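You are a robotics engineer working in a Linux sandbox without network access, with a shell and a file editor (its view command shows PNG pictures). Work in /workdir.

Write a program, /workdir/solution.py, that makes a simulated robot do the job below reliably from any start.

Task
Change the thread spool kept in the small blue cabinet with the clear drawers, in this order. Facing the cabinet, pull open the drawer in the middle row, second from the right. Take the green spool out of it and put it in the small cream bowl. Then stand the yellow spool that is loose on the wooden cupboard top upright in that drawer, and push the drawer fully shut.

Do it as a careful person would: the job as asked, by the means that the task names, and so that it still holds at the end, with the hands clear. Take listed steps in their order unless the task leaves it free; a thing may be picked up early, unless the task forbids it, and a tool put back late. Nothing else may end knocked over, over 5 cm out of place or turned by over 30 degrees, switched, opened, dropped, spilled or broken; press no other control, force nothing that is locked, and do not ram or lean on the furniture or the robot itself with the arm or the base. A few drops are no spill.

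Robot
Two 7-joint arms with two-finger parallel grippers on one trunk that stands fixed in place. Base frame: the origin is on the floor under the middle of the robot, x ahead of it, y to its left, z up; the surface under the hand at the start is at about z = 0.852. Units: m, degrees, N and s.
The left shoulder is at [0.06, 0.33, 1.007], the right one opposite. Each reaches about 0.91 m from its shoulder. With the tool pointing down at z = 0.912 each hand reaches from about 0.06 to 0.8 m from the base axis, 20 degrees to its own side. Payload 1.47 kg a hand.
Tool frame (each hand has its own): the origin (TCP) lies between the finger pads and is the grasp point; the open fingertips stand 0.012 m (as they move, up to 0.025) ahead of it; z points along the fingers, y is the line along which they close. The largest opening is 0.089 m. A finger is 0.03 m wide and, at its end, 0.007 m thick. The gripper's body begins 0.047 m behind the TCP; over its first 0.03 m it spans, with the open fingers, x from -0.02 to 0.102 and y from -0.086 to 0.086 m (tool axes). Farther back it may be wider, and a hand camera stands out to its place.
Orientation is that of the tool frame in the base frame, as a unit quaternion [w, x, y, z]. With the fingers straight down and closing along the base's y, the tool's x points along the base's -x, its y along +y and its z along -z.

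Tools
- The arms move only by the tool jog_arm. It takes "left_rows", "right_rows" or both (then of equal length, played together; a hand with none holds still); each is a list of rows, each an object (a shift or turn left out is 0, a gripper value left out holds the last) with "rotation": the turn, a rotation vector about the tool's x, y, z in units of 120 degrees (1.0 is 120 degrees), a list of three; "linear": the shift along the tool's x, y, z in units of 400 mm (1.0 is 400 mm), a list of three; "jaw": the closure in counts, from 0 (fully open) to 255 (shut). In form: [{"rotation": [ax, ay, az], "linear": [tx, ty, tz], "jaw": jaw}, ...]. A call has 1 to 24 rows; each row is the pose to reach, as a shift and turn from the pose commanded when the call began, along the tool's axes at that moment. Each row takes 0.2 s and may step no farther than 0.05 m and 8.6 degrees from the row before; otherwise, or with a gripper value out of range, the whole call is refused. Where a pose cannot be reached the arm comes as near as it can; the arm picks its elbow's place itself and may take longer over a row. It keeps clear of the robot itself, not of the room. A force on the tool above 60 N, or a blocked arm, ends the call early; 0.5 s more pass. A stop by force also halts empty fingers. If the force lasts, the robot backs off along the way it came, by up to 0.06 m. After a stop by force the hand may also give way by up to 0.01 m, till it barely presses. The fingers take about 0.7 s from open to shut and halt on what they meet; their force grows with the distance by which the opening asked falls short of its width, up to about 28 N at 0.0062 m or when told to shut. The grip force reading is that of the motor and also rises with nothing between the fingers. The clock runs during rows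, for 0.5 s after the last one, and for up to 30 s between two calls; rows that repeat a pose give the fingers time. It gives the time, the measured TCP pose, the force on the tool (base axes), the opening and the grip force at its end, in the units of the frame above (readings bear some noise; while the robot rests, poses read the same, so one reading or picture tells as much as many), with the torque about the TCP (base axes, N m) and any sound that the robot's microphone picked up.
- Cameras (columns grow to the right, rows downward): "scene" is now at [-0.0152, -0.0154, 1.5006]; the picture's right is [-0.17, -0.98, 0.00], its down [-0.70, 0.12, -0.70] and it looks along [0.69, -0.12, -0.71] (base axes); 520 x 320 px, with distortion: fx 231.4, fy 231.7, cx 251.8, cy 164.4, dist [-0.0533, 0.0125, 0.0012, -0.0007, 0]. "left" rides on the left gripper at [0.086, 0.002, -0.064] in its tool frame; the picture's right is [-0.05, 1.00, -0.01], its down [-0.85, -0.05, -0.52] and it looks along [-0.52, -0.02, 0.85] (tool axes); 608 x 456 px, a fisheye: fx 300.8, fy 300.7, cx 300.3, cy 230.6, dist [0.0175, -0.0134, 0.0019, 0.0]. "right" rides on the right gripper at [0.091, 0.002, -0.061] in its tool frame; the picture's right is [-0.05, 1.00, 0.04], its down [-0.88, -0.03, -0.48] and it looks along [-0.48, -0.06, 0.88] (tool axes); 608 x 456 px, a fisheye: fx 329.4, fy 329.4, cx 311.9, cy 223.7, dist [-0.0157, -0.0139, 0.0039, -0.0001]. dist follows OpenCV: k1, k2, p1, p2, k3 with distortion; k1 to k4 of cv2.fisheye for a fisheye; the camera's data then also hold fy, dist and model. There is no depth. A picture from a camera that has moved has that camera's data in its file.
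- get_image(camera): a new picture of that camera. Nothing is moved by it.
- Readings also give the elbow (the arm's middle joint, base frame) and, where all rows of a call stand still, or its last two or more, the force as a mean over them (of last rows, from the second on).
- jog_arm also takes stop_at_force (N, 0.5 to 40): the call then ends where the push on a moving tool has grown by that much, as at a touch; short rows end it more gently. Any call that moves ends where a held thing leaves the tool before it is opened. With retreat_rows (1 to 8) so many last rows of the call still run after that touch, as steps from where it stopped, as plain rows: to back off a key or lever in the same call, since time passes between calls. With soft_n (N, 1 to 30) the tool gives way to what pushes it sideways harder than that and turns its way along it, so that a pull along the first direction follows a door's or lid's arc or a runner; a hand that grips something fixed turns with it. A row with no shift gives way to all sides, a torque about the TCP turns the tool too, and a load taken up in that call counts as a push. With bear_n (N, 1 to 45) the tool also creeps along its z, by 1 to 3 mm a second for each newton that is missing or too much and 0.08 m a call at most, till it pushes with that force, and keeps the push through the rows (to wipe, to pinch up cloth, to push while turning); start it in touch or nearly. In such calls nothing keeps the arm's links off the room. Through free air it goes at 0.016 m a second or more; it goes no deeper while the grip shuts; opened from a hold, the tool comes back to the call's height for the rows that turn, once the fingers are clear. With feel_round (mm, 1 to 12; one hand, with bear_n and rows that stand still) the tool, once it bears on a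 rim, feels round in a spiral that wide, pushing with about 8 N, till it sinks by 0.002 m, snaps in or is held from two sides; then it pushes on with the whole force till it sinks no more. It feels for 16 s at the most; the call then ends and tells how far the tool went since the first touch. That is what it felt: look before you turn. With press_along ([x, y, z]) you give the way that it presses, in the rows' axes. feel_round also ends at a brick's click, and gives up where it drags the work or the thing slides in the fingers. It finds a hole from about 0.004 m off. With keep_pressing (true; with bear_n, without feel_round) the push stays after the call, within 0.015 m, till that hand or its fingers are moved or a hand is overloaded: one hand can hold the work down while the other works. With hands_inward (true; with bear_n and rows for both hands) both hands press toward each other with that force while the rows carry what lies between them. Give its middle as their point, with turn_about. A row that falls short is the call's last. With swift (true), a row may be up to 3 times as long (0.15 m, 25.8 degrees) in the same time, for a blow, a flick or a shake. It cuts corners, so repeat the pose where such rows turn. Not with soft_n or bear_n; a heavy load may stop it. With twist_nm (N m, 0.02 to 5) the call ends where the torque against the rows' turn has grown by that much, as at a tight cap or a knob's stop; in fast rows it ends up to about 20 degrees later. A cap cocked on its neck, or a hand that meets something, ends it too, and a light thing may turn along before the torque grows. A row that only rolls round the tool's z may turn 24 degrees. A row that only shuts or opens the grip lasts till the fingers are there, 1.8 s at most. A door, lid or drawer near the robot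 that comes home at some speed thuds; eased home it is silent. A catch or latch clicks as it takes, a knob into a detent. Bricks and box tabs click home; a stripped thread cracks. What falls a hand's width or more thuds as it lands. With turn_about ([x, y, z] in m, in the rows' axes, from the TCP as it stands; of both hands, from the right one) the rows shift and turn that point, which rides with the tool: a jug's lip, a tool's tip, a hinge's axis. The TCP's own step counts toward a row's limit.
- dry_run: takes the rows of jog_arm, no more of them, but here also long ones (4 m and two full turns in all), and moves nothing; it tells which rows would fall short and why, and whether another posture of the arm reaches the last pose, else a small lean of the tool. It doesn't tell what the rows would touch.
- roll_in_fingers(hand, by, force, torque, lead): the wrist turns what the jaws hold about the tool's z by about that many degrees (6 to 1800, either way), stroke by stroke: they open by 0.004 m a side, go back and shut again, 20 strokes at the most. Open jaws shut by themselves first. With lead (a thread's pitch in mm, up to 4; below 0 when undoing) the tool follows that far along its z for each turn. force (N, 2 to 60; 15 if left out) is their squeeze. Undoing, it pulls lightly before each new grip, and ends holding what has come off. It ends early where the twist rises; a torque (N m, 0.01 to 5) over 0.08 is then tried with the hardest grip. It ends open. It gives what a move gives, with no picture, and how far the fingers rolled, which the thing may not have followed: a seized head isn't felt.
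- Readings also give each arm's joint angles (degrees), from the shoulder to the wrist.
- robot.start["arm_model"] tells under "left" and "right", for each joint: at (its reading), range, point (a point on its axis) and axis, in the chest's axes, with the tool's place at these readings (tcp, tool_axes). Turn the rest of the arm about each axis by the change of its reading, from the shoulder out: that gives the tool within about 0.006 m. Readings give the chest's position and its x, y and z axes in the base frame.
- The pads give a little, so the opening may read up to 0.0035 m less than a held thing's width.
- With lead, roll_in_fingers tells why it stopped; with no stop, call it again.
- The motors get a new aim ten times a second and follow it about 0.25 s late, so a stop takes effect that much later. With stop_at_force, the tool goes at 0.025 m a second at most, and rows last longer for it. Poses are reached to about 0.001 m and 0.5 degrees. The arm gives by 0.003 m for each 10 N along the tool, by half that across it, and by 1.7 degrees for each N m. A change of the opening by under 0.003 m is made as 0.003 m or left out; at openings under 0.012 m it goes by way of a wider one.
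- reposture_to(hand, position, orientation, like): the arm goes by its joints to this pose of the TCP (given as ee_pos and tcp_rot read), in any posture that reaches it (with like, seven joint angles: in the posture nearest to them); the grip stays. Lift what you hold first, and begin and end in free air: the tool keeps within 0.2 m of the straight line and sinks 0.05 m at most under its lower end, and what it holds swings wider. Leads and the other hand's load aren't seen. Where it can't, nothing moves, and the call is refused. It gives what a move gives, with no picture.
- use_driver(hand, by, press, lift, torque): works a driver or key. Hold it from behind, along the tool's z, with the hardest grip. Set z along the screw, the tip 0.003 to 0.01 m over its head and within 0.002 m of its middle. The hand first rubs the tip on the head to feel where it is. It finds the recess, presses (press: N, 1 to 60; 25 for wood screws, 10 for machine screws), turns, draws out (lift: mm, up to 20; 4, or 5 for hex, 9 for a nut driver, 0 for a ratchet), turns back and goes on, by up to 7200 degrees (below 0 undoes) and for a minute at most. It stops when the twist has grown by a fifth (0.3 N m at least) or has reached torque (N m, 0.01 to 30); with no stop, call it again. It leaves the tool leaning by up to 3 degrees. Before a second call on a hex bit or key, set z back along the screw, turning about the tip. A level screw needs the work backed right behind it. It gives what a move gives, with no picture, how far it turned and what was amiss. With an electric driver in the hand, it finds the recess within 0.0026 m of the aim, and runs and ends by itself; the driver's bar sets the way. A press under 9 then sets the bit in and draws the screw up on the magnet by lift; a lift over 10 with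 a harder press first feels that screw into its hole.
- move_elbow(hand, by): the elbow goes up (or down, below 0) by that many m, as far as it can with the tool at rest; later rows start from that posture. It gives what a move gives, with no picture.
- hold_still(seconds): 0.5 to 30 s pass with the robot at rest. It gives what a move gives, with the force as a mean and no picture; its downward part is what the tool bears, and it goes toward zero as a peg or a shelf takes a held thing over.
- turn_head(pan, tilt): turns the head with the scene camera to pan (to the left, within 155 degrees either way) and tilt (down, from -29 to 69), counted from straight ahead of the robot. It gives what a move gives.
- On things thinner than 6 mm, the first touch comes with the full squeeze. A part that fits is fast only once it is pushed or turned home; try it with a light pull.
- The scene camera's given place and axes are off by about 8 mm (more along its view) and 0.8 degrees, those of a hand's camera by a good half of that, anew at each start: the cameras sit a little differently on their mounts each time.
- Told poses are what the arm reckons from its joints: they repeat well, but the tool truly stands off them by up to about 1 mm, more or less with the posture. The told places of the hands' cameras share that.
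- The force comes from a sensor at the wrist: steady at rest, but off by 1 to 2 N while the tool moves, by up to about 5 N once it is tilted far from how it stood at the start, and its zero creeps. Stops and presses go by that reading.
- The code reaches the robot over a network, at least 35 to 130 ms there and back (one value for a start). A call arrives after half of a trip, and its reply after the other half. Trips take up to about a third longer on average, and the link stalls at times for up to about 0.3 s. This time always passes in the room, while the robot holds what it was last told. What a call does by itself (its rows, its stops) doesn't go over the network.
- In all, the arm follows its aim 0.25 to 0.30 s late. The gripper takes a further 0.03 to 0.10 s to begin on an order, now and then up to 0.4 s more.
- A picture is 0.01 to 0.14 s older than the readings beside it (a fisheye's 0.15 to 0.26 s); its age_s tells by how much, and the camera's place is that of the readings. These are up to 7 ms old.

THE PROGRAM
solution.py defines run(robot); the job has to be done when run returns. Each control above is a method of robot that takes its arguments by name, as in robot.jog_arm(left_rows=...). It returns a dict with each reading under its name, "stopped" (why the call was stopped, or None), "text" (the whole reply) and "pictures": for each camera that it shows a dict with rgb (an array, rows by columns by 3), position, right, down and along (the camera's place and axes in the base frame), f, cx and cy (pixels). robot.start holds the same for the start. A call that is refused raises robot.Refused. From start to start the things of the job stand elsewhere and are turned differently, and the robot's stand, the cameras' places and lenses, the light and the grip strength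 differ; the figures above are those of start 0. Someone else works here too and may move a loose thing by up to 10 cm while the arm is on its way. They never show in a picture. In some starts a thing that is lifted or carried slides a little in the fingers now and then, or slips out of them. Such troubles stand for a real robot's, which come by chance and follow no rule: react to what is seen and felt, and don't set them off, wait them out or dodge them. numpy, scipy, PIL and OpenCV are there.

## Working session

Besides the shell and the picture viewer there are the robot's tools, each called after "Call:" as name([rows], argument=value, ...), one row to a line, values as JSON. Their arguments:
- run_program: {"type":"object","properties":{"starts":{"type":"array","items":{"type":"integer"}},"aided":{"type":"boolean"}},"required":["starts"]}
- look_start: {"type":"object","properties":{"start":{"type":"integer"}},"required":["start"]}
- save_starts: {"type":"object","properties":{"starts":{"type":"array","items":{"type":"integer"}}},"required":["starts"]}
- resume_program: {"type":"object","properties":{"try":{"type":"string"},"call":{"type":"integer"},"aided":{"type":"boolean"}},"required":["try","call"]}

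Start 0 reads:
clock: 0.0
left_ee_pos: [0.3206, 0.2243, 1.1505]
left_tcp_rot: [0.001, 0.001, 1.0, -0.001]
left_wrist_force: [0.0, 0.0, 0.0]
left_torque: [0.0, 0.0, 0.0]
left_opening: 0.0889
left_grip_force: 0.1
left_joint angles: [53.9, -38.2, -18.8, 117.4, -11.6, 99.0, -143.0]
left_elbow: [-0.0101, 0.4551, 1.2679]
right_ee_pos: [0.3758, -0.1093, 1.1411]
right_tcp_rot: [0.0, 0.0, 1.0, -0.001]
right_wrist_force: [0.0, 0.0, 0.0]
right_torque: [0.0, 0.0, 0.0]
right_opening: 0.0889
right_grip_force: 0.0
right_joint angles: [53.3, -16.9, -14.7, 104.9, -4.3, 91.5, -140.9]
right_elbow: [0.0491, -0.367, 1.3019]
chest position: [0.0001, -0.0001, 1.0069]
chest axes: [[1.0, 0.0, 0.0], [0.0, 1.0, 0.0], [0.0, 0.0, 1.0]]
head pan, tilt: [-10.0, 45.6]
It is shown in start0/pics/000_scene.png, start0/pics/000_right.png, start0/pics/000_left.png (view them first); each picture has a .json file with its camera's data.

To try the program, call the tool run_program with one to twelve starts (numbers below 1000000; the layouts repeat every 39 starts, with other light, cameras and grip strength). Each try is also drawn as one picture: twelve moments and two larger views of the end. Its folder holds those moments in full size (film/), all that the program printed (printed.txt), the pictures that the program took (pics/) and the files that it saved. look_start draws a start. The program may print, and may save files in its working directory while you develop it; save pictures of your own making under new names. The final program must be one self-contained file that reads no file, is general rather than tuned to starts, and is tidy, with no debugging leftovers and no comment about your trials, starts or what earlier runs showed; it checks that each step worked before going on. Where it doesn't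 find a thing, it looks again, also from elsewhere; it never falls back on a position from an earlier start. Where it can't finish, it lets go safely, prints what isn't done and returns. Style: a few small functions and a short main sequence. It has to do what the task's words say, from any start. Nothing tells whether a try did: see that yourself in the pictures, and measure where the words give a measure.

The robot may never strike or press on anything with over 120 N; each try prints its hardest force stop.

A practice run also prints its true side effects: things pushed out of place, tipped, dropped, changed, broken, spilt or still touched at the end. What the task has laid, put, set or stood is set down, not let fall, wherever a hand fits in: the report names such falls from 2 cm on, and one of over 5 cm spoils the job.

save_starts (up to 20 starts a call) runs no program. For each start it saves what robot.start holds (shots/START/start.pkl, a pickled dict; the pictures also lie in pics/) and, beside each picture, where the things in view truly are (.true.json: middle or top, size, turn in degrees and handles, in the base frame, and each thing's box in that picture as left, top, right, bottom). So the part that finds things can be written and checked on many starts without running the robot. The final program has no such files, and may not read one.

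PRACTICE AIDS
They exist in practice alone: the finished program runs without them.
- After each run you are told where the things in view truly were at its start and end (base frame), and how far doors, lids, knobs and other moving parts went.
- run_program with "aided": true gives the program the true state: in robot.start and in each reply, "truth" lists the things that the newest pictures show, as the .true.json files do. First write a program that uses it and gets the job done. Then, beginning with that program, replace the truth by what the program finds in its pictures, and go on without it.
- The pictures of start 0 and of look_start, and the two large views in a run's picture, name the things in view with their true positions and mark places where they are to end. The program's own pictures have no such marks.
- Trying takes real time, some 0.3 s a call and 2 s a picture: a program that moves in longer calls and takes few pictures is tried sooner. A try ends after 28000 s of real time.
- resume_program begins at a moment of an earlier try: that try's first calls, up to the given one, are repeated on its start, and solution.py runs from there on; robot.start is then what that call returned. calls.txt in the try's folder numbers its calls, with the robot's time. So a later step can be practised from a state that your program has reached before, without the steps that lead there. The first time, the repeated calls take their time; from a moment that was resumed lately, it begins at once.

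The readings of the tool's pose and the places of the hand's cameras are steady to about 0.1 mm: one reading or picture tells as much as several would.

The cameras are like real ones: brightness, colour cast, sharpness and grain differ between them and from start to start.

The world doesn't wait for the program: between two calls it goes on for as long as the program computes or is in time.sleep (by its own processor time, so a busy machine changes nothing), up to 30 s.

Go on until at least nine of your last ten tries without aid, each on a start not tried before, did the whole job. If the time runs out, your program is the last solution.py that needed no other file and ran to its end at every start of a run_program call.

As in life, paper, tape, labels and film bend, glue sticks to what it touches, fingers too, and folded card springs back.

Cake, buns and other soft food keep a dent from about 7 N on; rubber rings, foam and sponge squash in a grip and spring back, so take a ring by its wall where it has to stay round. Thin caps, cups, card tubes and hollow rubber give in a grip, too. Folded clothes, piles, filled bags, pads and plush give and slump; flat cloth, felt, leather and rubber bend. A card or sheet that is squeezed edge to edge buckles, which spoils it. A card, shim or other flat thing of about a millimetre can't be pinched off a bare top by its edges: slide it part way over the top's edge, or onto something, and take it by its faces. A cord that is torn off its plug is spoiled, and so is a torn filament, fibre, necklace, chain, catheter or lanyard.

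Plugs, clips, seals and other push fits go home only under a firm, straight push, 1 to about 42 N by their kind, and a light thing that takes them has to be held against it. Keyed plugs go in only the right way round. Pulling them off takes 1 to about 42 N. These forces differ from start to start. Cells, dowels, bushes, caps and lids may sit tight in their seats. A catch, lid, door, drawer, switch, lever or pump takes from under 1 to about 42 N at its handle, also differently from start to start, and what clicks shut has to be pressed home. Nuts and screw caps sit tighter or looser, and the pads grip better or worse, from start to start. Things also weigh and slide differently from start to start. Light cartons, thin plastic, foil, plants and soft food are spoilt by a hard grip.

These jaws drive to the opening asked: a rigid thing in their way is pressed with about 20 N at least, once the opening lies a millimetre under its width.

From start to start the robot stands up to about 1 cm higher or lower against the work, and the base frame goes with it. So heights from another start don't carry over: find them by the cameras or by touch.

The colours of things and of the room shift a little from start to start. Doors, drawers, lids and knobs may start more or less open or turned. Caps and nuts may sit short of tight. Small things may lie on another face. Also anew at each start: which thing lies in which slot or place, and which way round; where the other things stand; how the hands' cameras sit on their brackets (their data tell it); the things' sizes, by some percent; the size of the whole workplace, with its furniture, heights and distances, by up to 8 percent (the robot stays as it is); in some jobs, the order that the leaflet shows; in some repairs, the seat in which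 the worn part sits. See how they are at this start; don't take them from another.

```bash
cd /workdir; ls -laR . | head -50; cat start0/pics/*.json; nproc; python3 -c "import cv2, scipy, numpy; print(cv2.__version__, scipy.__version__, numpy.__version__)"
```

```text
.:
total 16
drwxr-xr-x  4 agent agent 4096 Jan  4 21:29 .
drwxr-xr-x 22 root  root  4096 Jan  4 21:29 ..
drwxr-xr-x  2 agent agent 4096 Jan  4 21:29 pics
drwxr-xr-x  3 agent agent 4096 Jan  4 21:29 start0

./pics:
total 8
drwxr-xr-x 2 agent agent 4096 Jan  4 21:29 .
drwxr-xr-x 4 agent agent 4096 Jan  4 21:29 ..

./start0:
total 12
drwxr-xr-x 3 agent agent 4096 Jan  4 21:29 .
drwxr-xr-x 4 agent agent 4096 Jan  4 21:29 ..
drwxr-xr-x 2 agent agent 4096 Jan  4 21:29 pics

./start0/pics:
total 996
drwxr-xr-x 2 agent agent   4096 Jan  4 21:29 .
drwxr-xr-x 3 agent agent   4096 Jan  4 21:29 ..
-rw-r--r-- 1 agent agent    272 Jan  1  1970 000_left.json
-rw-r--r-- 1 agent agent 381179 Jan  1  1970 000_left.png
-rw-r--r-- 1 agent agent    278 Jan  1  1970 000_right.json
-rw-r--r-- 1 agent agent 370372 Jan  1  1970 000_right.png
-rw-r--r-- 1 agent agent    278 Jan  1  1970 000_scene.json
-rw-r--r-- 1 agent agent 240132 Jan  1  1970 000_scene.png
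{"position": [0.2331, 0.2267, 1.2121], "right": [0.0527, 0.9986, 0.0051], "down": [0.8506, -0.0475, 0.5237], "along": [0.5233, -0.0233, -0.8518], "f": 300.8, "cx": 300.3, "cy": 230.6, "fy": 300.7, "dist": [0.0175, -0.0134, 0.0019, 0.0], "model": "fisheye", "age_s": 0.245}{"position": [0.2849, -0.1079, 1.2034], "right": [0.0502, 0.9981, -0.0364], "down": [0.8776, -0.0266, 0.4788], "along": [0.4769, -0.056, -0.8771], "f": 329.4, "cx": 311.9, "cy": 223.7, "fy": 329.4, "dist": [-0.0157, -0.0139, 0.0039, -0.0001], "model": "fisheye", "age_s": 0.217}{"position": [-0.0152, -0.0154, 1.5006], "right": [-0.1745, -0.9847, 0.0], "down": [-0.704, 0.1247, -0.6992], "along": [0.6885, -0.122, -0.7149], "f": 231.4, "cx": 251.8, "cy": 164.4, "fy": 231.7, "dist": [-0.0533, 0.0125, 0.0012, -0.0007, 0], "model": "radial", "age_s": 0.044}2
4.12.0 1.16.1 2.3.5
```

View /workdir/start0/pics/000_scene.png

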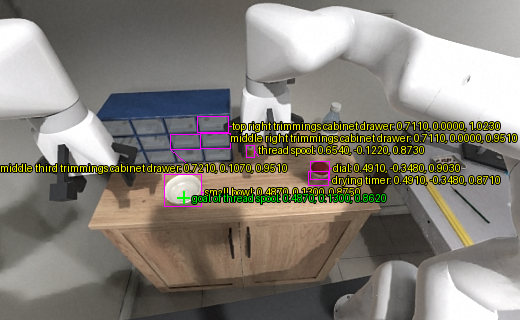

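View /workdir/start0/pics/000_right.png

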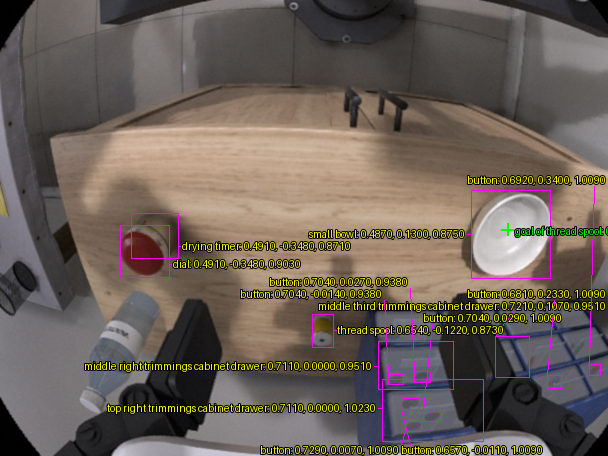

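View /workdir/start0/pics/000_left.png

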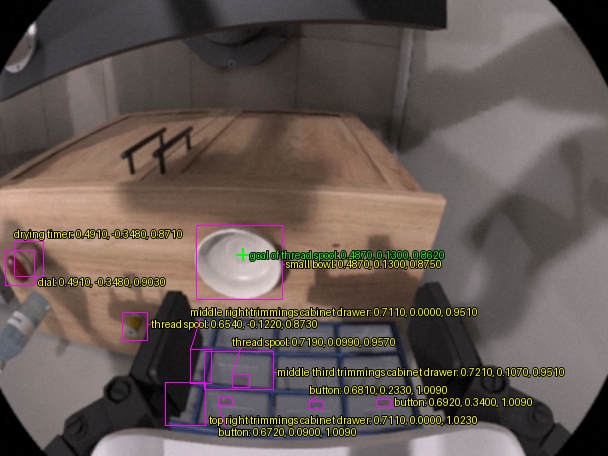

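Call:
save_starts(starts=[0,1,2,3,4,5,6,7,8,9,10,11,12,13,14,15,16,17,18,19])

```text
shots/0: start.pkl, pics/000_scene.true.json, pics/000_right.true.json, pics/000_left.true.json
shots/1: start.pkl, pics/000_scene.true.json, pics/000_right.true.json, pics/000_left.true.json
shots/2: start.pkl, pics/000_scene.true.json, pics/000_right.true.json, pics/000_left.true.json
shots/3: start.pkl, pics/000_scene.true.json, pics/000_right.true.json, pics/000_left.true.json
shots/4: start.pkl, pics/000_scene.true.json, pics/000_right.true.json, pics/000_left.true.json
shots/5: start.pkl, pics/000_scene.true.json, pics/000_right.true.json, pics/000_left.true.json
shots/6: start.pkl, pics/000_scene.true.json, pics/000_right.true.json, pics/000_left.true.json
shots/7: start.pkl, pics/000_scene.true.json, pics/000_right.true.json, pics/000_left.true.json
shots/8: start.pkl, pics/000_scene.true.json, pics/000_right.true.json, pics/000_left.true.json
shots/9: start.pkl, pics/000_scene.true.json, pics/000_right.true.json, pics/000_left.true.json
shots/10: start.pkl, pics/000_scene.true.json, pics/000_right.true.json, pics/000_left.true.json
shots/11: start.pkl, pics/000_scene.true.json, pics/000_right.true.json, pics/000_left.true.json
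shots/12: start.pkl, pics/000_scene.true.json, pics/000_right.true.json, pics/000_left.true.json
shots/13: start.pkl, pics/000_scene.true.json, pics/000_right.true.json, pics/000_left.true.json
shots/14: start.pkl, pics/000_scene.true.json, pics/000_right.true.json, pics/000_left.true.json
shots/15: start.pkl, pics/000_scene.true.json, pics/000_right.true.json, pics/000_left.true.json
shots/16: start.pkl, pics/000_scene.true.json, pics/000_right.true.json, pics/000_left.true.json
shots/17: start.pkl, pics/000_scene.true.json, pics/000_right.true.json, pics/000_left.true.json
shots/18: start.pkl, pics/000_scene.true.json, pics/000_right.true.json, pics/000_left.true.json
shots/19: start.pkl, pics/000_scene.true.json, pics/000_right.true.json, pics/000_left.true.json
```

```bash
cd /workdir; ls -R shots/0; cat shots/0/pics/*.true.json; python3 -c "
import pickle
d=pickle.load(open('shots/0/start.pkl','rb'))
for k,v in d.items():
    if k=='pictures':
        for c,p in v.items(): print(c,{a:(b if a!='rgb' else b.shape) for a,b in p.items()})
    else: print(k,repr(v))
"
```

```text
shots/0:
pics
start.pkl

shots/0/pics:
000_left.json
000_left.png
000_left.true.json
000_right.json
000_right.png
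000_right.true.json
000_scene.json
000_scene.png
000_scene.true.json
{"time_s": 0.0, "things": [{"name": "middle third trimmings cabinet drawer", "centre": [0.721, 0.107, 0.951], "handles": [[0.633, 0.116, 0.968]], "moves": "slides", "axis": [-1.0, 0.09, 0.0], "now": 0.0, "shut_open": [0.0, 0.132], "box": [204, 351, 273, 389]}, {"name": "thread spool", "centre": [0.719, 0.099, 0.957], "size": [0.029, 0.029, 0.042], "yaw": -40.0, "tilt": 0, "foot_top_z": [0.936, 0.978], "box": [232, 374, 249, 387]}, {"name": "small bowl", "centre": [0.487, 0.13, 0.875], "size": [0.122, 0.119, 0.046], "yaw": 108.0, "tilt": 0, "foot_top_z": [0.852, 0.898], "box": [196, 225, 282, 299]}, {"name": "thread spool", "centre": [0.654, -0.122, 0.873], "size": [0.029, 0.029, 0.042], "yaw": -176.0, "tilt": 0, "foot_top_z": [0.852, 0.894], "box": [122, 312, 147, 340]}, {"name": "button", "centre": [0.657, -0.011, 1.009], "size": [0.022, 0.022, 0.004], "yaw": -65.0, "tilt": 0, "foot_top_z": [1.007, 1.011]}, {"name": "dial", "centre": [0.491, -0.348, 0.903], "moves": "turns", "axis": [0.0, 0.0, -1.0], "pivot": [0.491, -0.348, 0.894], "now": 0.0, "shut_open": [0.0, 355.0], "box": [5, 250, 34, 285]}, {"name": "top right trimmings cabinet drawer", "centre": [0.711, 0.0, 1.023], "handles": [[0.623, 0.008, 1.039]], "moves": "slides", "axis": [-1.0, 0.09, 0.0], "now": 0.0, "shut_open": [0.0, 0.132], "box": [165, 382, 205, 425]}, {"name": "drying timer", "centre": [0.491, -0.348, 0.871], "size": [0.066, 0.066, 0.037], "yaw": -95.0, "tilt": 0, "foot_top_z": [0.852, 0.889], "box": [14, 241, 43, 276]}, {"name": "button", "centre": [0.704, 0.029, 1.009], "size": [0.022, 0.022, 0.004], "yaw": 6.0, "tilt": 0, "foot_top_z": [1.007, 1.011]}, {"name": "button", "centre": [0.672, 0.09, 1.009], "size": [0.022, 0.022, 0.004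], "yaw": 92.0, "tilt": 180, "foot_top_z": [1.007, 1.011], "box": [218, 397, 232, 405]}, {"name": "button", "centre": [0.681, 0.233, 1.009], "size": [0.022, 0.022, 0.004], "yaw": -95.0, "tilt": 0, "foot_top_z": [1.007, 1.011], "box": [309, 401, 323, 409]}, {"name": "button", "centre": [0.729, 0.007, 1.009], "size": [0.022, 0.022, 0.004], "yaw": 95.0, "tilt": 180, "foot_top_z": [1.007, 1.011]}, {"name": "button", "centre": [0.704, -0.014, 0.938], "size": [0.022, 0.022, 0.004], "yaw": -173.0, "tilt": 180, "foot_top_z": [0.936, 0.94]}, {"name": "middle right trimmings cabinet drawer", "centre": [0.711, 0.0, 0.951], "handles": [[0.623, 0.008, 0.968]], "moves": "slides", "axis": [-1.0, 0.09, 0.0], "now": 0.0, "shut_open": [0.0, 0.132], "box": [190, 349, 211, 383]}, {"name": "button", "centre": [0.704, 0.027, 0.938], "size": [0.022, 0.022, 0.004], "yaw": -77.0, "tilt": 0, "foot_top_z": [0.936, 0.94]}, {"name": "button", "centre": [0.692, 0.34, 1.009], "size": [0.022, 0.022, 0.004], "yaw": -95.0, "tilt": 0, "foot_top_z": [1.007, 1.011], "box": [376, 399, 390, 406]}]}{"time_s": 0.0, "things": [{"name": "middle third trimmings cabinet drawer", "centre": [0.721, 0.107, 0.951], "handles": [[0.633, 0.116, 0.968]], "moves": "slides", "axis": [-1.0, 0.09, 0.0], "now": 0.0, "shut_open": [0.0, 0.132], "box": [495, 336, 529, 377]}, {"name": "thread spool", "centre": [0.719, 0.099, 0.957], "size": [0.029, 0.029, 0.042], "yaw": -40.0, "tilt": 0, "foot_top_z": [0.936, 0.978]}, {"name": "small bowl", "centre": [0.487, 0.13, 0.875], "size": [0.122, 0.119, 0.046], "yaw": 108.0, "tilt": 0, "foot_top_z": [0.852, 0.898], "box": [471, 190, 550, 278]}, {"name": "thread spool", "centre": [0.654, -0.122, 0.873], "size": [0.029, 0.029, 0.042], "yaw": -176.0, "tilt": 0, "foot_top_z": [0.852, 0.894], "box":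 [312, 314, 333, 347]}, {"name": "button", "centre": [0.657, -0.011, 1.009], "size": [0.022, 0.022, 0.004], "yaw": -65.0, "tilt": 0, "foot_top_z": [1.007, 1.011], "box": [401, 398, 419, 409]}, {"name": "dial", "centre": [0.491, -0.348, 0.903], "moves": "turns", "axis": [0.0, 0.0, -1.0], "pivot": [0.491, -0.348, 0.894], "now": 0.0, "shut_open": [0.0, 355.0], "box": [120, 225, 169, 277]}, {"name": "top right trimmings cabinet drawer", "centre": [0.711, 0.0, 1.023], "handles": [[0.623, 0.008, 1.039]], "moves": "slides", "axis": [-1.0, 0.09, 0.0], "now": 0.0, "shut_open": [0.0, 0.132], "box": [382, 379, 483, 441]}, {"name": "drying timer", "centre": [0.491, -0.348, 0.871], "size": [0.066, 0.066, 0.037], "yaw": -95.0, "tilt": 0, "foot_top_z": [0.852, 0.889], "box": [131, 213, 178, 258]}, {"name": "button", "centre": [0.704, 0.029, 1.009], "size": [0.022, 0.022, 0.004], "yaw": 6.0, "tilt": 0, "foot_top_z": [1.007, 1.011], "box": [423, 411, 441, 421]}, {"name": "button", "centre": [0.672, 0.09, 1.009], "size": [0.022, 0.022, 0.004], "yaw": 92.0, "tilt": 180, "foot_top_z": [1.007, 1.011]}, {"name": "button", "centre": [0.681, 0.233, 1.009], "size": [0.022, 0.022, 0.004], "yaw": -95.0, "tilt": 0, "foot_top_z": [1.007, 1.011], "box": [547, 375, 561, 388]}, {"name": "button", "centre": [0.729, 0.007, 1.009], "size": [0.022, 0.022, 0.004], "yaw": 95.0, "tilt": 180, "foot_top_z": [1.007, 1.011], "box": [405, 421, 421, 431]}, {"name": "button", "centre": [0.704, -0.014, 0.938], "size": [0.022, 0.022, 0.004], "yaw": -173.0, "tilt": 180, "foot_top_z": [0.936, 0.94], "box": [388, 374, 403, 384]}, {"name": "middle right trimmings cabinet drawer", "centre": [0.711, 0.0, 0.951], "handles": [[0.623, 0.008, 0.968]], "moves": "slides", "axis": [-1.0, 0.09, 0.0], "now": 0.0, "shut_open": [0.0,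 0.132], "box": [378, 341, 453, 389]}, {"name": "button", "centre": [0.704, 0.027, 0.938], "size": [0.022, 0.022, 0.004], "yaw": -77.0, "tilt": 0, "foot_top_z": [0.936, 0.94], "box": [414, 371, 430, 382]}, {"name": "button", "centre": [0.692, 0.34, 1.009], "size": [0.022, 0.022, 0.004], "yaw": -95.0, "tilt": 0, "foot_top_z": [1.007, 1.011], "box": [589, 364, 600, 375]}]}{"time_s": 0.0, "things": [{"name": "middle third trimmings cabinet drawer", "centre": [0.721, 0.107, 0.951], "handles": [[0.633, 0.116, 0.968]], "moves": "slides", "axis": [-1.0, 0.09, 0.0], "now": 0.0, "shut_open": [0.0, 0.132], "box": [170, 134, 200, 149]}, {"name": "thread spool", "centre": [0.719, 0.099, 0.957], "size": [0.029, 0.029, 0.042], "yaw": -40.0, "tilt": 0, "foot_top_z": [0.936, 0.978]}, {"name": "small bowl", "centre": [0.487, 0.13, 0.875], "size": [0.122, 0.119, 0.046], "yaw": 108.0, "tilt": 0, "foot_top_z": [0.852, 0.898], "box": [164, 174, 201, 206]}, {"name": "thread spool", "centre": [0.654, -0.122, 0.873], "size": [0.029, 0.029, 0.042], "yaw": -176.0, "tilt": 0, "foot_top_z": [0.852, 0.894], "box": [246, 145, 254, 157]}, {"name": "button", "centre": [0.657, -0.011, 1.009], "size": [0.022, 0.022, 0.004], "yaw": -65.0, "tilt": 0, "foot_top_z": [1.007, 1.011]}, {"name": "dial", "centre": [0.491, -0.348, 0.903], "moves": "turns", "axis": [0.0, 0.0, -1.0], "pivot": [0.491, -0.348, 0.894], "now": 0.0, "shut_open": [0.0, 355.0], "box": [310, 161, 329, 179]}, {"name": "top right trimmings cabinet drawer", "centre": [0.711, 0.0, 1.023], "handles": [[0.623, 0.008, 1.039]], "moves": "slides", "axis": [-1.0, 0.09, 0.0], "now": 0.0, "shut_open": [0.0, 0.132], "box": [197, 116, 228, 132]}, {"name": "drying timer", "centre": [0.491, -0.348, 0.871], "size": [0.066, 0.066, 0.037], "yaw": -95.0, "tilt":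 0, "foot_top_z": [0.852, 0.889], "box": [308, 171, 328, 185]}, {"name": "button", "centre": [0.704, 0.029, 1.009], "size": [0.022, 0.022, 0.004], "yaw": 6.0, "tilt": 0, "foot_top_z": [1.007, 1.011]}, {"name": "button", "centre": [0.672, 0.09, 1.009], "size": [0.022, 0.022, 0.004], "yaw": 92.0, "tilt": 180, "foot_top_z": [1.007, 1.011]}, {"name": "button", "centre": [0.681, 0.233, 1.009], "size": [0.022, 0.022, 0.004], "yaw": -95.0, "tilt": 0, "foot_top_z": [1.007, 1.011]}, {"name": "button", "centre": [0.729, 0.007, 1.009], "size": [0.022, 0.022, 0.004], "yaw": 95.0, "tilt": 180, "foot_top_z": [1.007, 1.011]}, {"name": "button", "centre": [0.704, -0.014, 0.938], "size": [0.022, 0.022, 0.004], "yaw": -173.0, "tilt": 180, "foot_top_z": [0.936, 0.94]}, {"name": "middle right trimmings cabinet drawer", "centre": [0.711, 0.0, 0.951], "handles": [[0.623, 0.008, 0.968]], "moves": "slides", "axis": [-1.0, 0.09, 0.0], "now": 0.0, "shut_open": [0.0, 0.132], "box": [200, 133, 230, 148]}, {"name": "button", "centre": [0.704, 0.027, 0.938], "size": [0.022, 0.022, 0.004], "yaw": -77.0, "tilt": 0, "foot_top_z": [0.936, 0.94]}, {"name": "button", "centre": [0.692, 0.34, 1.009], "size": [0.022, 0.022, 0.004], "yaw": -95.0, "tilt": 0, "foot_top_z": [1.007, 1.011]}]}stopped None
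text 'clock: 0.0\nleft_ee_pos: [0.3206, 0.2243, 1.1505]\nleft_tcp_rot: [0.001, 0.001, 1.0, -0.001]\nleft_wrist_force: [0.0, 0.0, 0.0]\nleft_torque: [0.0, 0.0, 0.0]\nleft_opening: 0.0889\nleft_grip_force: 0.1\nleft_joint angles: [53.9, -38.2, -18.8, 117.4, -11.6, 99.0, -143.0]\nleft_elbow: [-0.0101, 0.4551, 1.2679]\nright_ee_pos: [0.3758, -0.1093, 1.1411]\nright_tcp_rot: [0.0, 0.0, 1.0, -0.001]\nright_wrist_force: [0.0, 0.0, 0.0]\nright_torque: [0.0, 0.0, 0.0]\nright_opening: 0.0889\nright_grip_force: 0.0\nright_joint angles: [53.3, -16.9, -14.7, 104.9, -4.3, 91.5, -140.9]\nright_elbow: [0.0491, -0.367, 1.3019]\nchest position: [0.0001, -0.0001, 1.0069]\nchest axes: [[1.0, 0.0, 0.0], [0.0, 1.0, 0.0], [0.0, 0.0, 1.0]]\nhead pan, tilt: [-10.0, 45.6]'
clock 0.0
left_ee_pos [0.3206, 0.2243, 1.1505]
left_tcp_rot [0.001, 0.001, 1.0, -0.001]
left_wrist_force [0.0, 0.0, 0.0]
left_torque [0.0, 0.0, 0.0]
left_opening 0.0889
left_grip_force 0.1
left_joint angles [53.9, -38.2, -18.8, 117.4, -11.6, 99.0, -143.0]
left_elbow [-0.0101, 0.4551, 1.2679]
right_ee_pos [0.3758, -0.1093, 1.1411]
right_tcp_rot [0.0, 0.0, 1.0, -0.001]
right_wrist_force [0.0, 0.0, 0.0]
right_torque [0.0, 0.0, 0.0]
right_opening 0.0889
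right_grip_force 0.0
right_joint angles [53.3, -16.9, -14.7, 104.9, -4.3, 91.5, -140.9]
right_elbow [0.0491, -0.367, 1.3019]
chest position [0.0001, -0.0001, 1.0069]
chest axes [[1.0, 0.0, 0.0], [0.0, 1.0, 0.0], [0.0, 0.0, 1.0]]
head pan, tilt [-10.0, 45.6]
scene {'position': array([-0.0152, -0.0154,  1.5006]), 'right': array([-0.1745, -0.9847,  0.    ]), 'down': array([-0.704 ,  0.1247, -0.6992]), 'along': array([ 0.6885, -0.122 , -0.7149]), 'f': 231.4, 'cx': 251.8, 'cy': 164.4, 'fy': 231.7, 'dist': array([-0.0533,  0.0125,  0.0012, -0.0007,  0.    ]), 'model': 'radial', 'age_s': 0.044, 'rgb': (320, 520, 3)}
right {'position': array([ 0.2849, -0.1079,  1.2034]), 'right': array([ 0.0502,  0.9981, -0.0364]), 'down': array([ 0.8776, -0.0266,  0.4788]), 'along': array([ 0.4769, -0.056 , -0.8771]), 'f': 329.4, 'cx': 311.9, 'cy': 223.7, 'fy': 329.4, 'dist': array([-0.0157, -0.0139,  0.0039, -0.0001]), 'model': 'fisheye', 'age_s': 0.217, 'rgb': (456, 608, 3)}
left {'position': array([0.2331, 0.2267, 1.2121]), 'right': array([0.0527, 0.9986, 0.0051]), 'down': array([ 0.8506, -0.0475,  0.5237]), 'along': array([ 0.5233, -0.0233, -0.8518]), 'f': 300.8, 'cx': 300.3, 'cy': 230.6, 'fy': 300.7, 'dist': array([ 0.0175, -0.0134,  0.0019,  0.    ]), 'model': 'fisheye', 'age_s': 0.245, 'rgb': (456, 608, 3)}
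arm_model {'left': {'at': [53.9, -38.18, -18.75, 117.39, -11.63, 98.96, -142.96], 'range': [[-175.0, 175.0], [-116.0, 118.0], [-175.0, 175.0], [-3.0, 181.0], [-175.0, 175.0], [-95.0, 178.0], [-175.0, 175.0]], 'point': [[0.06, 0.33, 0.0], [0.06, 0.33, 0.0], [-0.0467, 0.4763, 0.2303], [-0.0101, 0.4547, 0.261], [0.2595, 0.2704, 0.3902], [0.2595, 0.2704, 0.3902], [0.3204, 0.2245, 0.2933]], 'axis': [[0.0, 0.0, -1.0], [0.808, 0.5892, 0.0], [0.3642, -0.4995, -0.7861], [0.6162, 0.7621, -0.1987], [-0.7876, 0.5956, -0.1581], [0.6031, 0.7977, 0.0003], [-0.0021, 0.0012, 1.0]], 'slides': [False, False, False, False, False, False, False], 'tcp': [0.3207, 0.2243, 0.1435], 'tool_axes': [[-1.0, 0.001, -0.0021], [0.001, 1.0, -0.0012], [0.0021, -0.0012, -1.0]]}, 'right': {'at': [53.3, -16.86, -14.73, 104.91, -4.27, 91.47, -140.95], 'range': [[-175.0, 175.0], [-116.0, 118.0], [-175.0, 175.0], [-3.0, 181.0], [-175.0, 175.0], [-95.0, 178.0], [-175.0, 175.0]], 'point': [[0.06, -0.33, 0.0], [0.06, -0.33, 0.0], [0.0092, -0.3981, 0.2804], [0.0489, -0.3672, 0.2951], [0.3169, -0.157, 0.3809], [0.3169, -0.157, 0.3809], [0.3759, -0.1092, 0.2838]], 'axis': [[0.0, 0.0, 1.0], [-0.8017, 0.5977, 0.0], [-0.1734, -0.2325, 0.957], [-0.63, 0.7731, 0.0737], [0.7761, 0.6301, 0.0248], [-0.6303, 0.7764, -0.0007], [-0.0003, -0.0012, -1.0]], 'slides': [False, False, False, False, False, False, False], 'tcp': [0.3758, -0.1094, 0.134], 'tool_axes': [[-1.0, -0.0003, 0.0003], [-0.0003, 1.0, -0.0012], [-0.0003, -0.0012, -1.0]]}}
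```

```bash
cd /workdir; cat > summ.py <<'E'
import json,pickle,glob,sys,numpy as np
def truth(s):
    T=[]
    for c in ('scene','left','right'):
        for t in json.load(open(f'shots/{s}/pics/000_{c}.true.json'))['things']:
            if not any(t['name']==u['name'] and t['centre']==u['centre'] for u in T): T.append(t)
    return T
if __name__=='__main__':
  for s in map(int,sys.argv[1:]):
    d=pickle.load(open(f'shots/{s}/start.pkl','rb'))
    print('==',s,d['left_ee_pos'],d['right_ee_pos'],d['head pan, tilt'],d['chest position'])
    for t in truth(s):
        if t['name'] in('button','dial'): continue
        if 'drawer' in t['name']:
            if 'middle third' in t['name'] or t['now']!=0: print('  ',t['name'][:14],t['centre'],t['handles'],t['axis'],t['now'],t['shut_open'])
        else: print('  ',t['name'],t['centre'],t.get('size'),t.get('tilt'),t.get('foot_top_z'))
E
python3 summ.py $(seq 0 19)
python3 -c "
from PIL import Image
import pickle
W=Image.new('RGB',(520*4,320*5))
for s in range(20):
    d=pickle.load(open(f'shots/{s}/start.pkl','rb'))
    W.paste(Image.fromarray(d['pictures']['scene']['rgb']),(520*(s%4),320*(s//4)))
W.save('m.png')
"
```

```text
== 0 [0.3206, 0.2243, 1.1505] [0.3758, -0.1093, 1.1411] [-10.0, 45.6] [0.0001, -0.0001, 1.0069]
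   middle third t [0.721, 0.107, 0.951] [[0.633, 0.116, 0.968]] [-1.0, 0.09, 0.0] 0.0 [0.0, 0.132]
   thread spool [0.719, 0.099, 0.957] [0.029, 0.029, 0.042] 0 [0.936, 0.978]
   small bowl [0.487, 0.13, 0.875] [0.122, 0.119, 0.046] 0 [0.852, 0.898]
   thread spool [0.654, -0.122, 0.873] [0.029, 0.029, 0.042] 0 [0.852, 0.894]
   drying timer [0.491, -0.348, 0.871] [0.066, 0.066, 0.037] 0 [0.852, 0.889]
== 1 [0.3823, 0.261, 1.1042] [0.459, -0.0605, 1.017] [34.2, 64.1] [0.0001, 0.0002, 1.007]
   middle third t [0.615, 0.112, 0.847] [[0.537, 0.11, 0.861]] [-1.0, -0.02, 0.0] 0.0 [0.0, 0.117]
   small bowl [0.472, 0.297, 0.78] [0.109, 0.107, 0.042] 1 [0.758, 0.802]
   thread spool [0.362, 0.044, 0.78] [0.027, 0.027, 0.042] 0 [0.759, 0.801]
   drying timer [0.456, -0.1, 0.775] [0.058, 0.058, 0.032] 0 [0.759, 0.791]
== 2 [0.3669, 0.2826, 1.1189] [0.3716, -0.1235, 1.2165] [22.2, 45.2] [0.0001, 0.0, 1.007]Traceback (most recent call last):
  File "/workdir/summ.py", line 12, in <module>
    for t in truth(s):
             ~~~~~^^^
  File "/workdir/summ.py", line 6, in truth
    if not any(t['name']==u['name'] and t['centre']==u['centre'] for u in T): T.append(t)
           ~~~^^^^^^^^^^^^^^^^^^^^^^^^^^^^^^^^^^^^^^^^^^^^^^^^^^^^^^^^^^^^^^
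  File "/workdir/summ.py", line 6, in <genexpr>
    if not any(t['name']==u['name'] and t['centre']==u['centre'] for u in T): T.append(t)
                                        ~^^^^^^^^^^
KeyError: 'centre'
```

View /workdir/m.png

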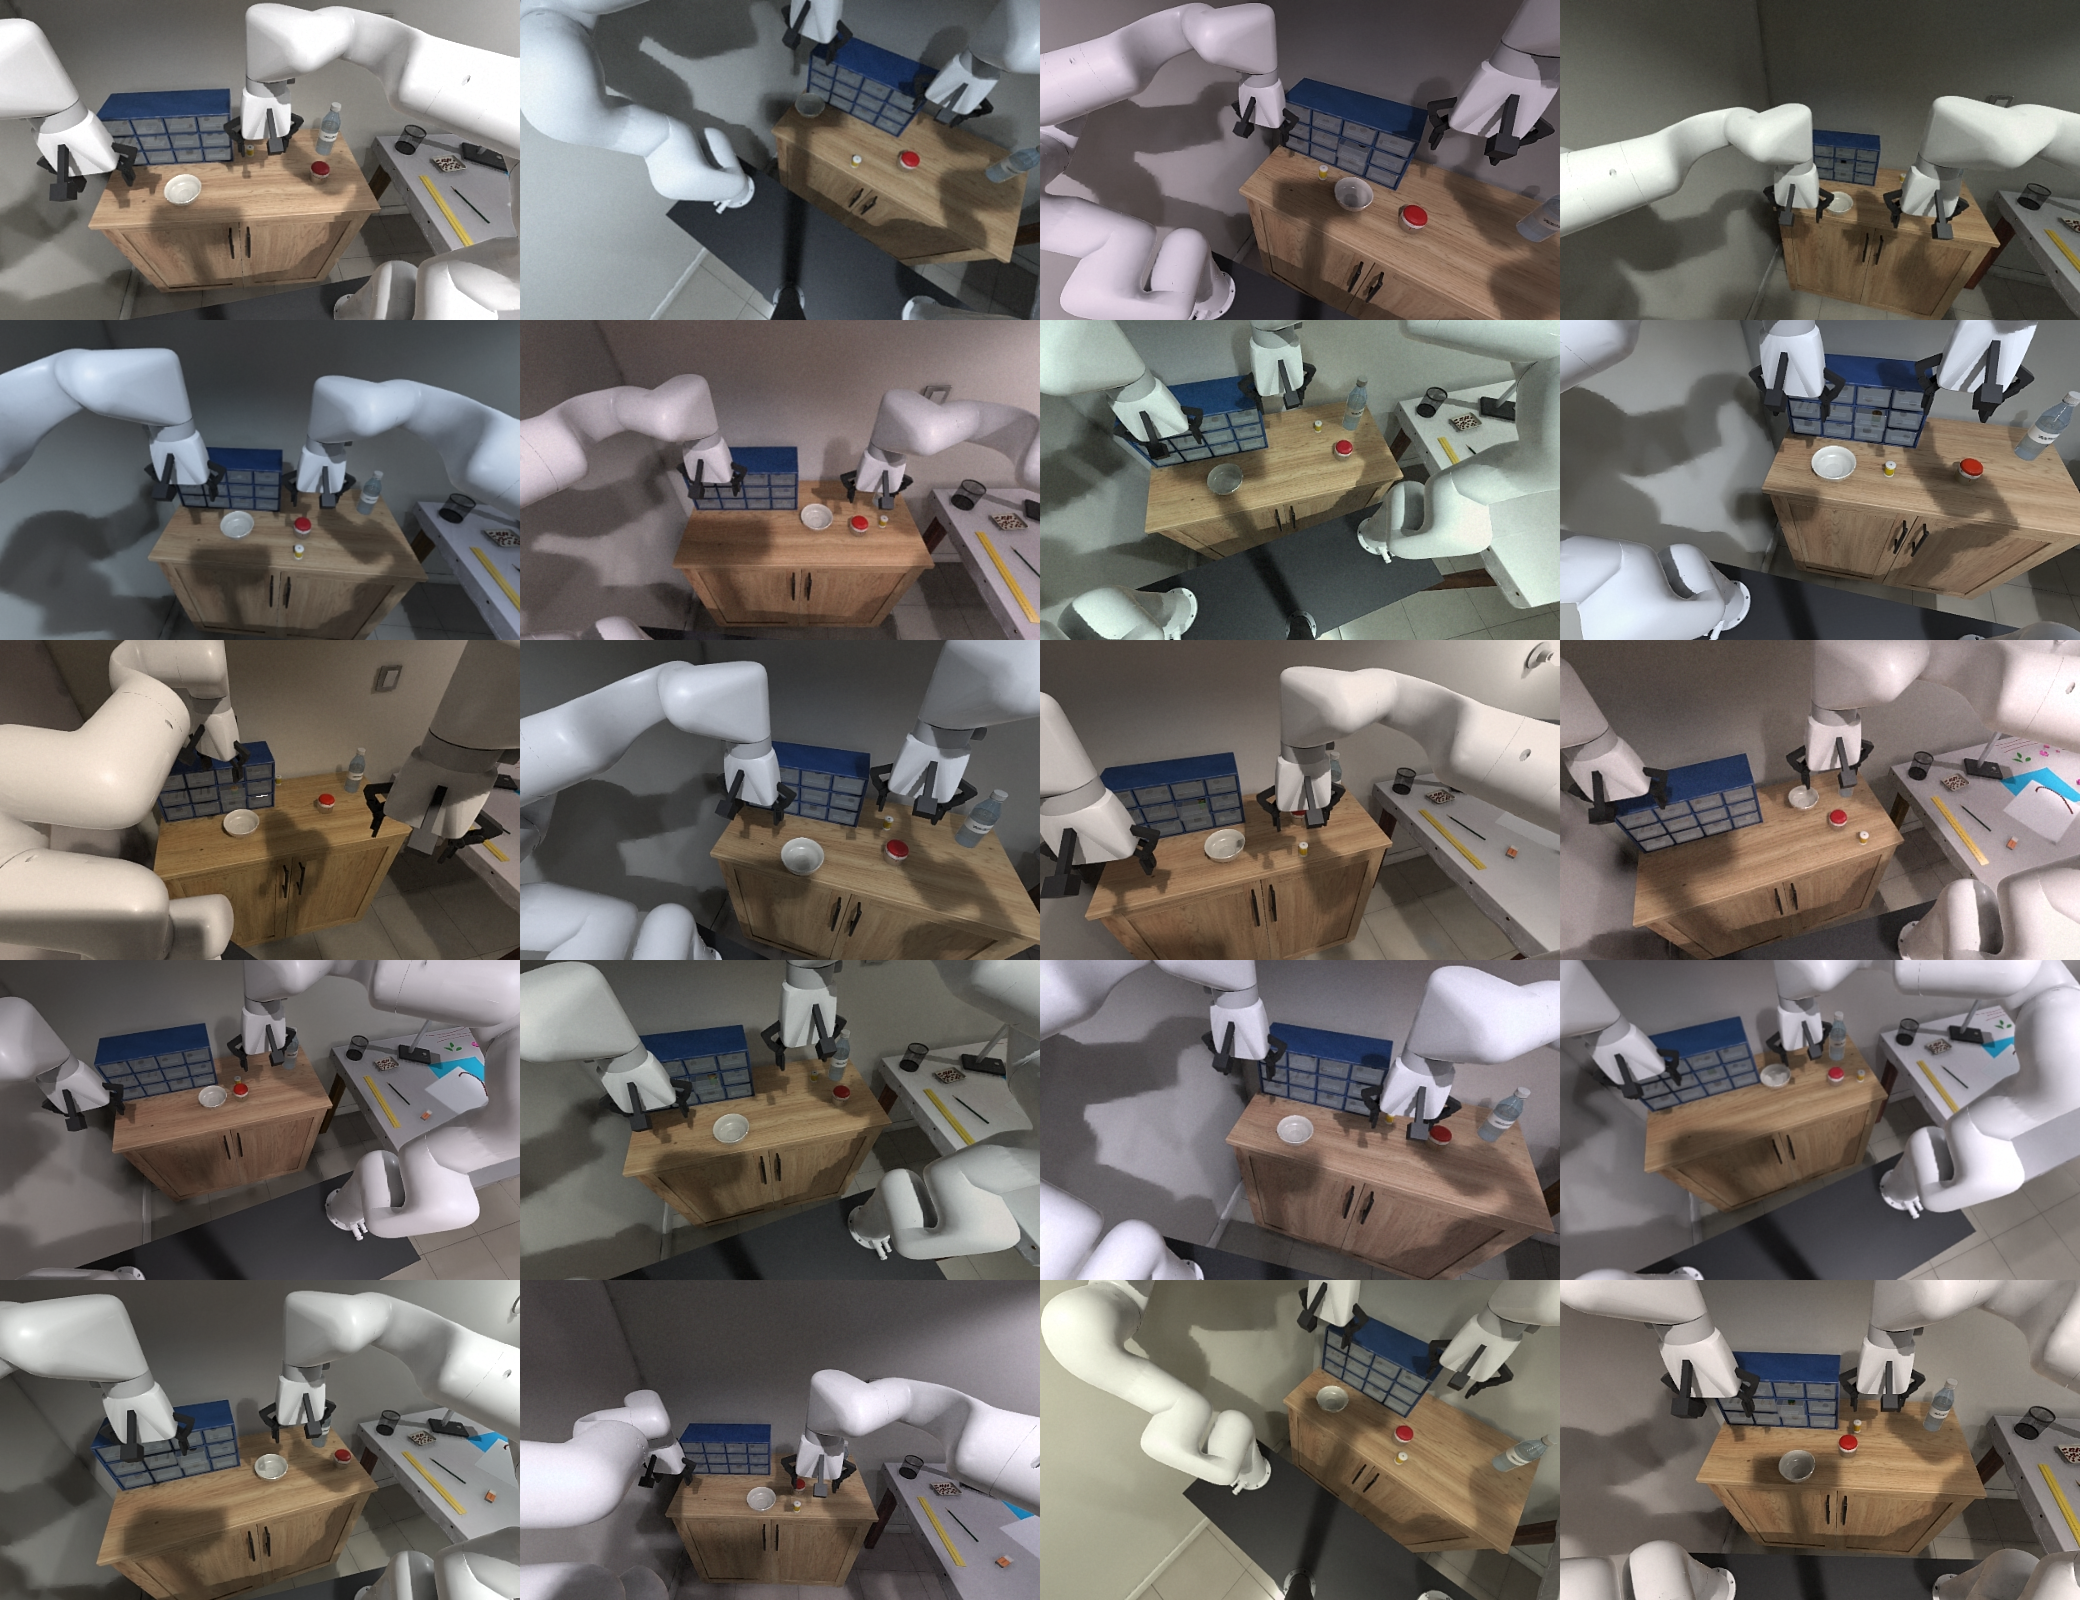

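```bash
cd /workdir; sed -i "s/t\['centre'\]==u\['centre'\]/t.get('centre',t.get('top'))==u.get('centre',u.get('top'))/; s/else: print('  ',t\['name'\],t\['centre'\]/else: print('  ',t['name'],t.get('centre',t)/" summ.py; python3 summ.py $(seq 0 19) | cut -c1-200
```

```text
== 0 [0.3206, 0.2243, 1.1505] [0.3758, -0.1093, 1.1411] [-10.0, 45.6] [0.0001, -0.0001, 1.0069]
   middle third t [0.721, 0.107, 0.951] [[0.633, 0.116, 0.968]] [-1.0, 0.09, 0.0] 0.0 [0.0, 0.132]
   thread spool [0.719, 0.099, 0.957] [0.029, 0.029, 0.042] 0 [0.936, 0.978]
   small bowl [0.487, 0.13, 0.875] [0.122, 0.119, 0.046] 0 [0.852, 0.898]
   thread spool [0.654, -0.122, 0.873] [0.029, 0.029, 0.042] 0 [0.852, 0.894]
   drying timer [0.491, -0.348, 0.871] [0.066, 0.066, 0.037] 0 [0.852, 0.889]
== 1 [0.3823, 0.261, 1.1042] [0.459, -0.0605, 1.017] [34.2, 64.1] [0.0001, 0.0002, 1.007]
   middle third t [0.615, 0.112, 0.847] [[0.537, 0.11, 0.861]] [-1.0, -0.02, 0.0] 0.0 [0.0, 0.117]
   small bowl [0.472, 0.297, 0.78] [0.109, 0.107, 0.042] 1 [0.758, 0.802]
   thread spool [0.362, 0.044, 0.78] [0.027, 0.027, 0.042] 0 [0.759, 0.801]
   drying timer [0.456, -0.1, 0.775] [0.058, 0.058, 0.032] 0 [0.759, 0.791]
== 2 [0.3669, 0.2826, 1.1189] [0.3716, -0.1235, 1.2165] [22.2, 45.2] [0.0001, 0.0, 1.007]
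   middle third t [0.619, 0.072, 0.95] [[0.531, 0.082, 0.967]] [-0.99, 0.11, 0.0] 0.0263 [0.0, 0.134]
   small bowl [0.448, 0.04, 0.876] [0.121, 0.118, 0.052] 0 [0.85, 0.902]
   thread spool [0.51, 0.158, 0.875] [0.029, 0.029, 0.05] 0 [0.85, 0.9]Traceback (most recent call last):
  File "/workdir/summ.py", line 15, in <module>
    if 'middle third' in t['name'] or t['now']!=0: print('  ',t['name'][:14],t['centre'],t['handles'],t['axis'],t['now'],t['shut_open'])
                                                                             ~^^^^^^^^^^
KeyError: 'centre'
```

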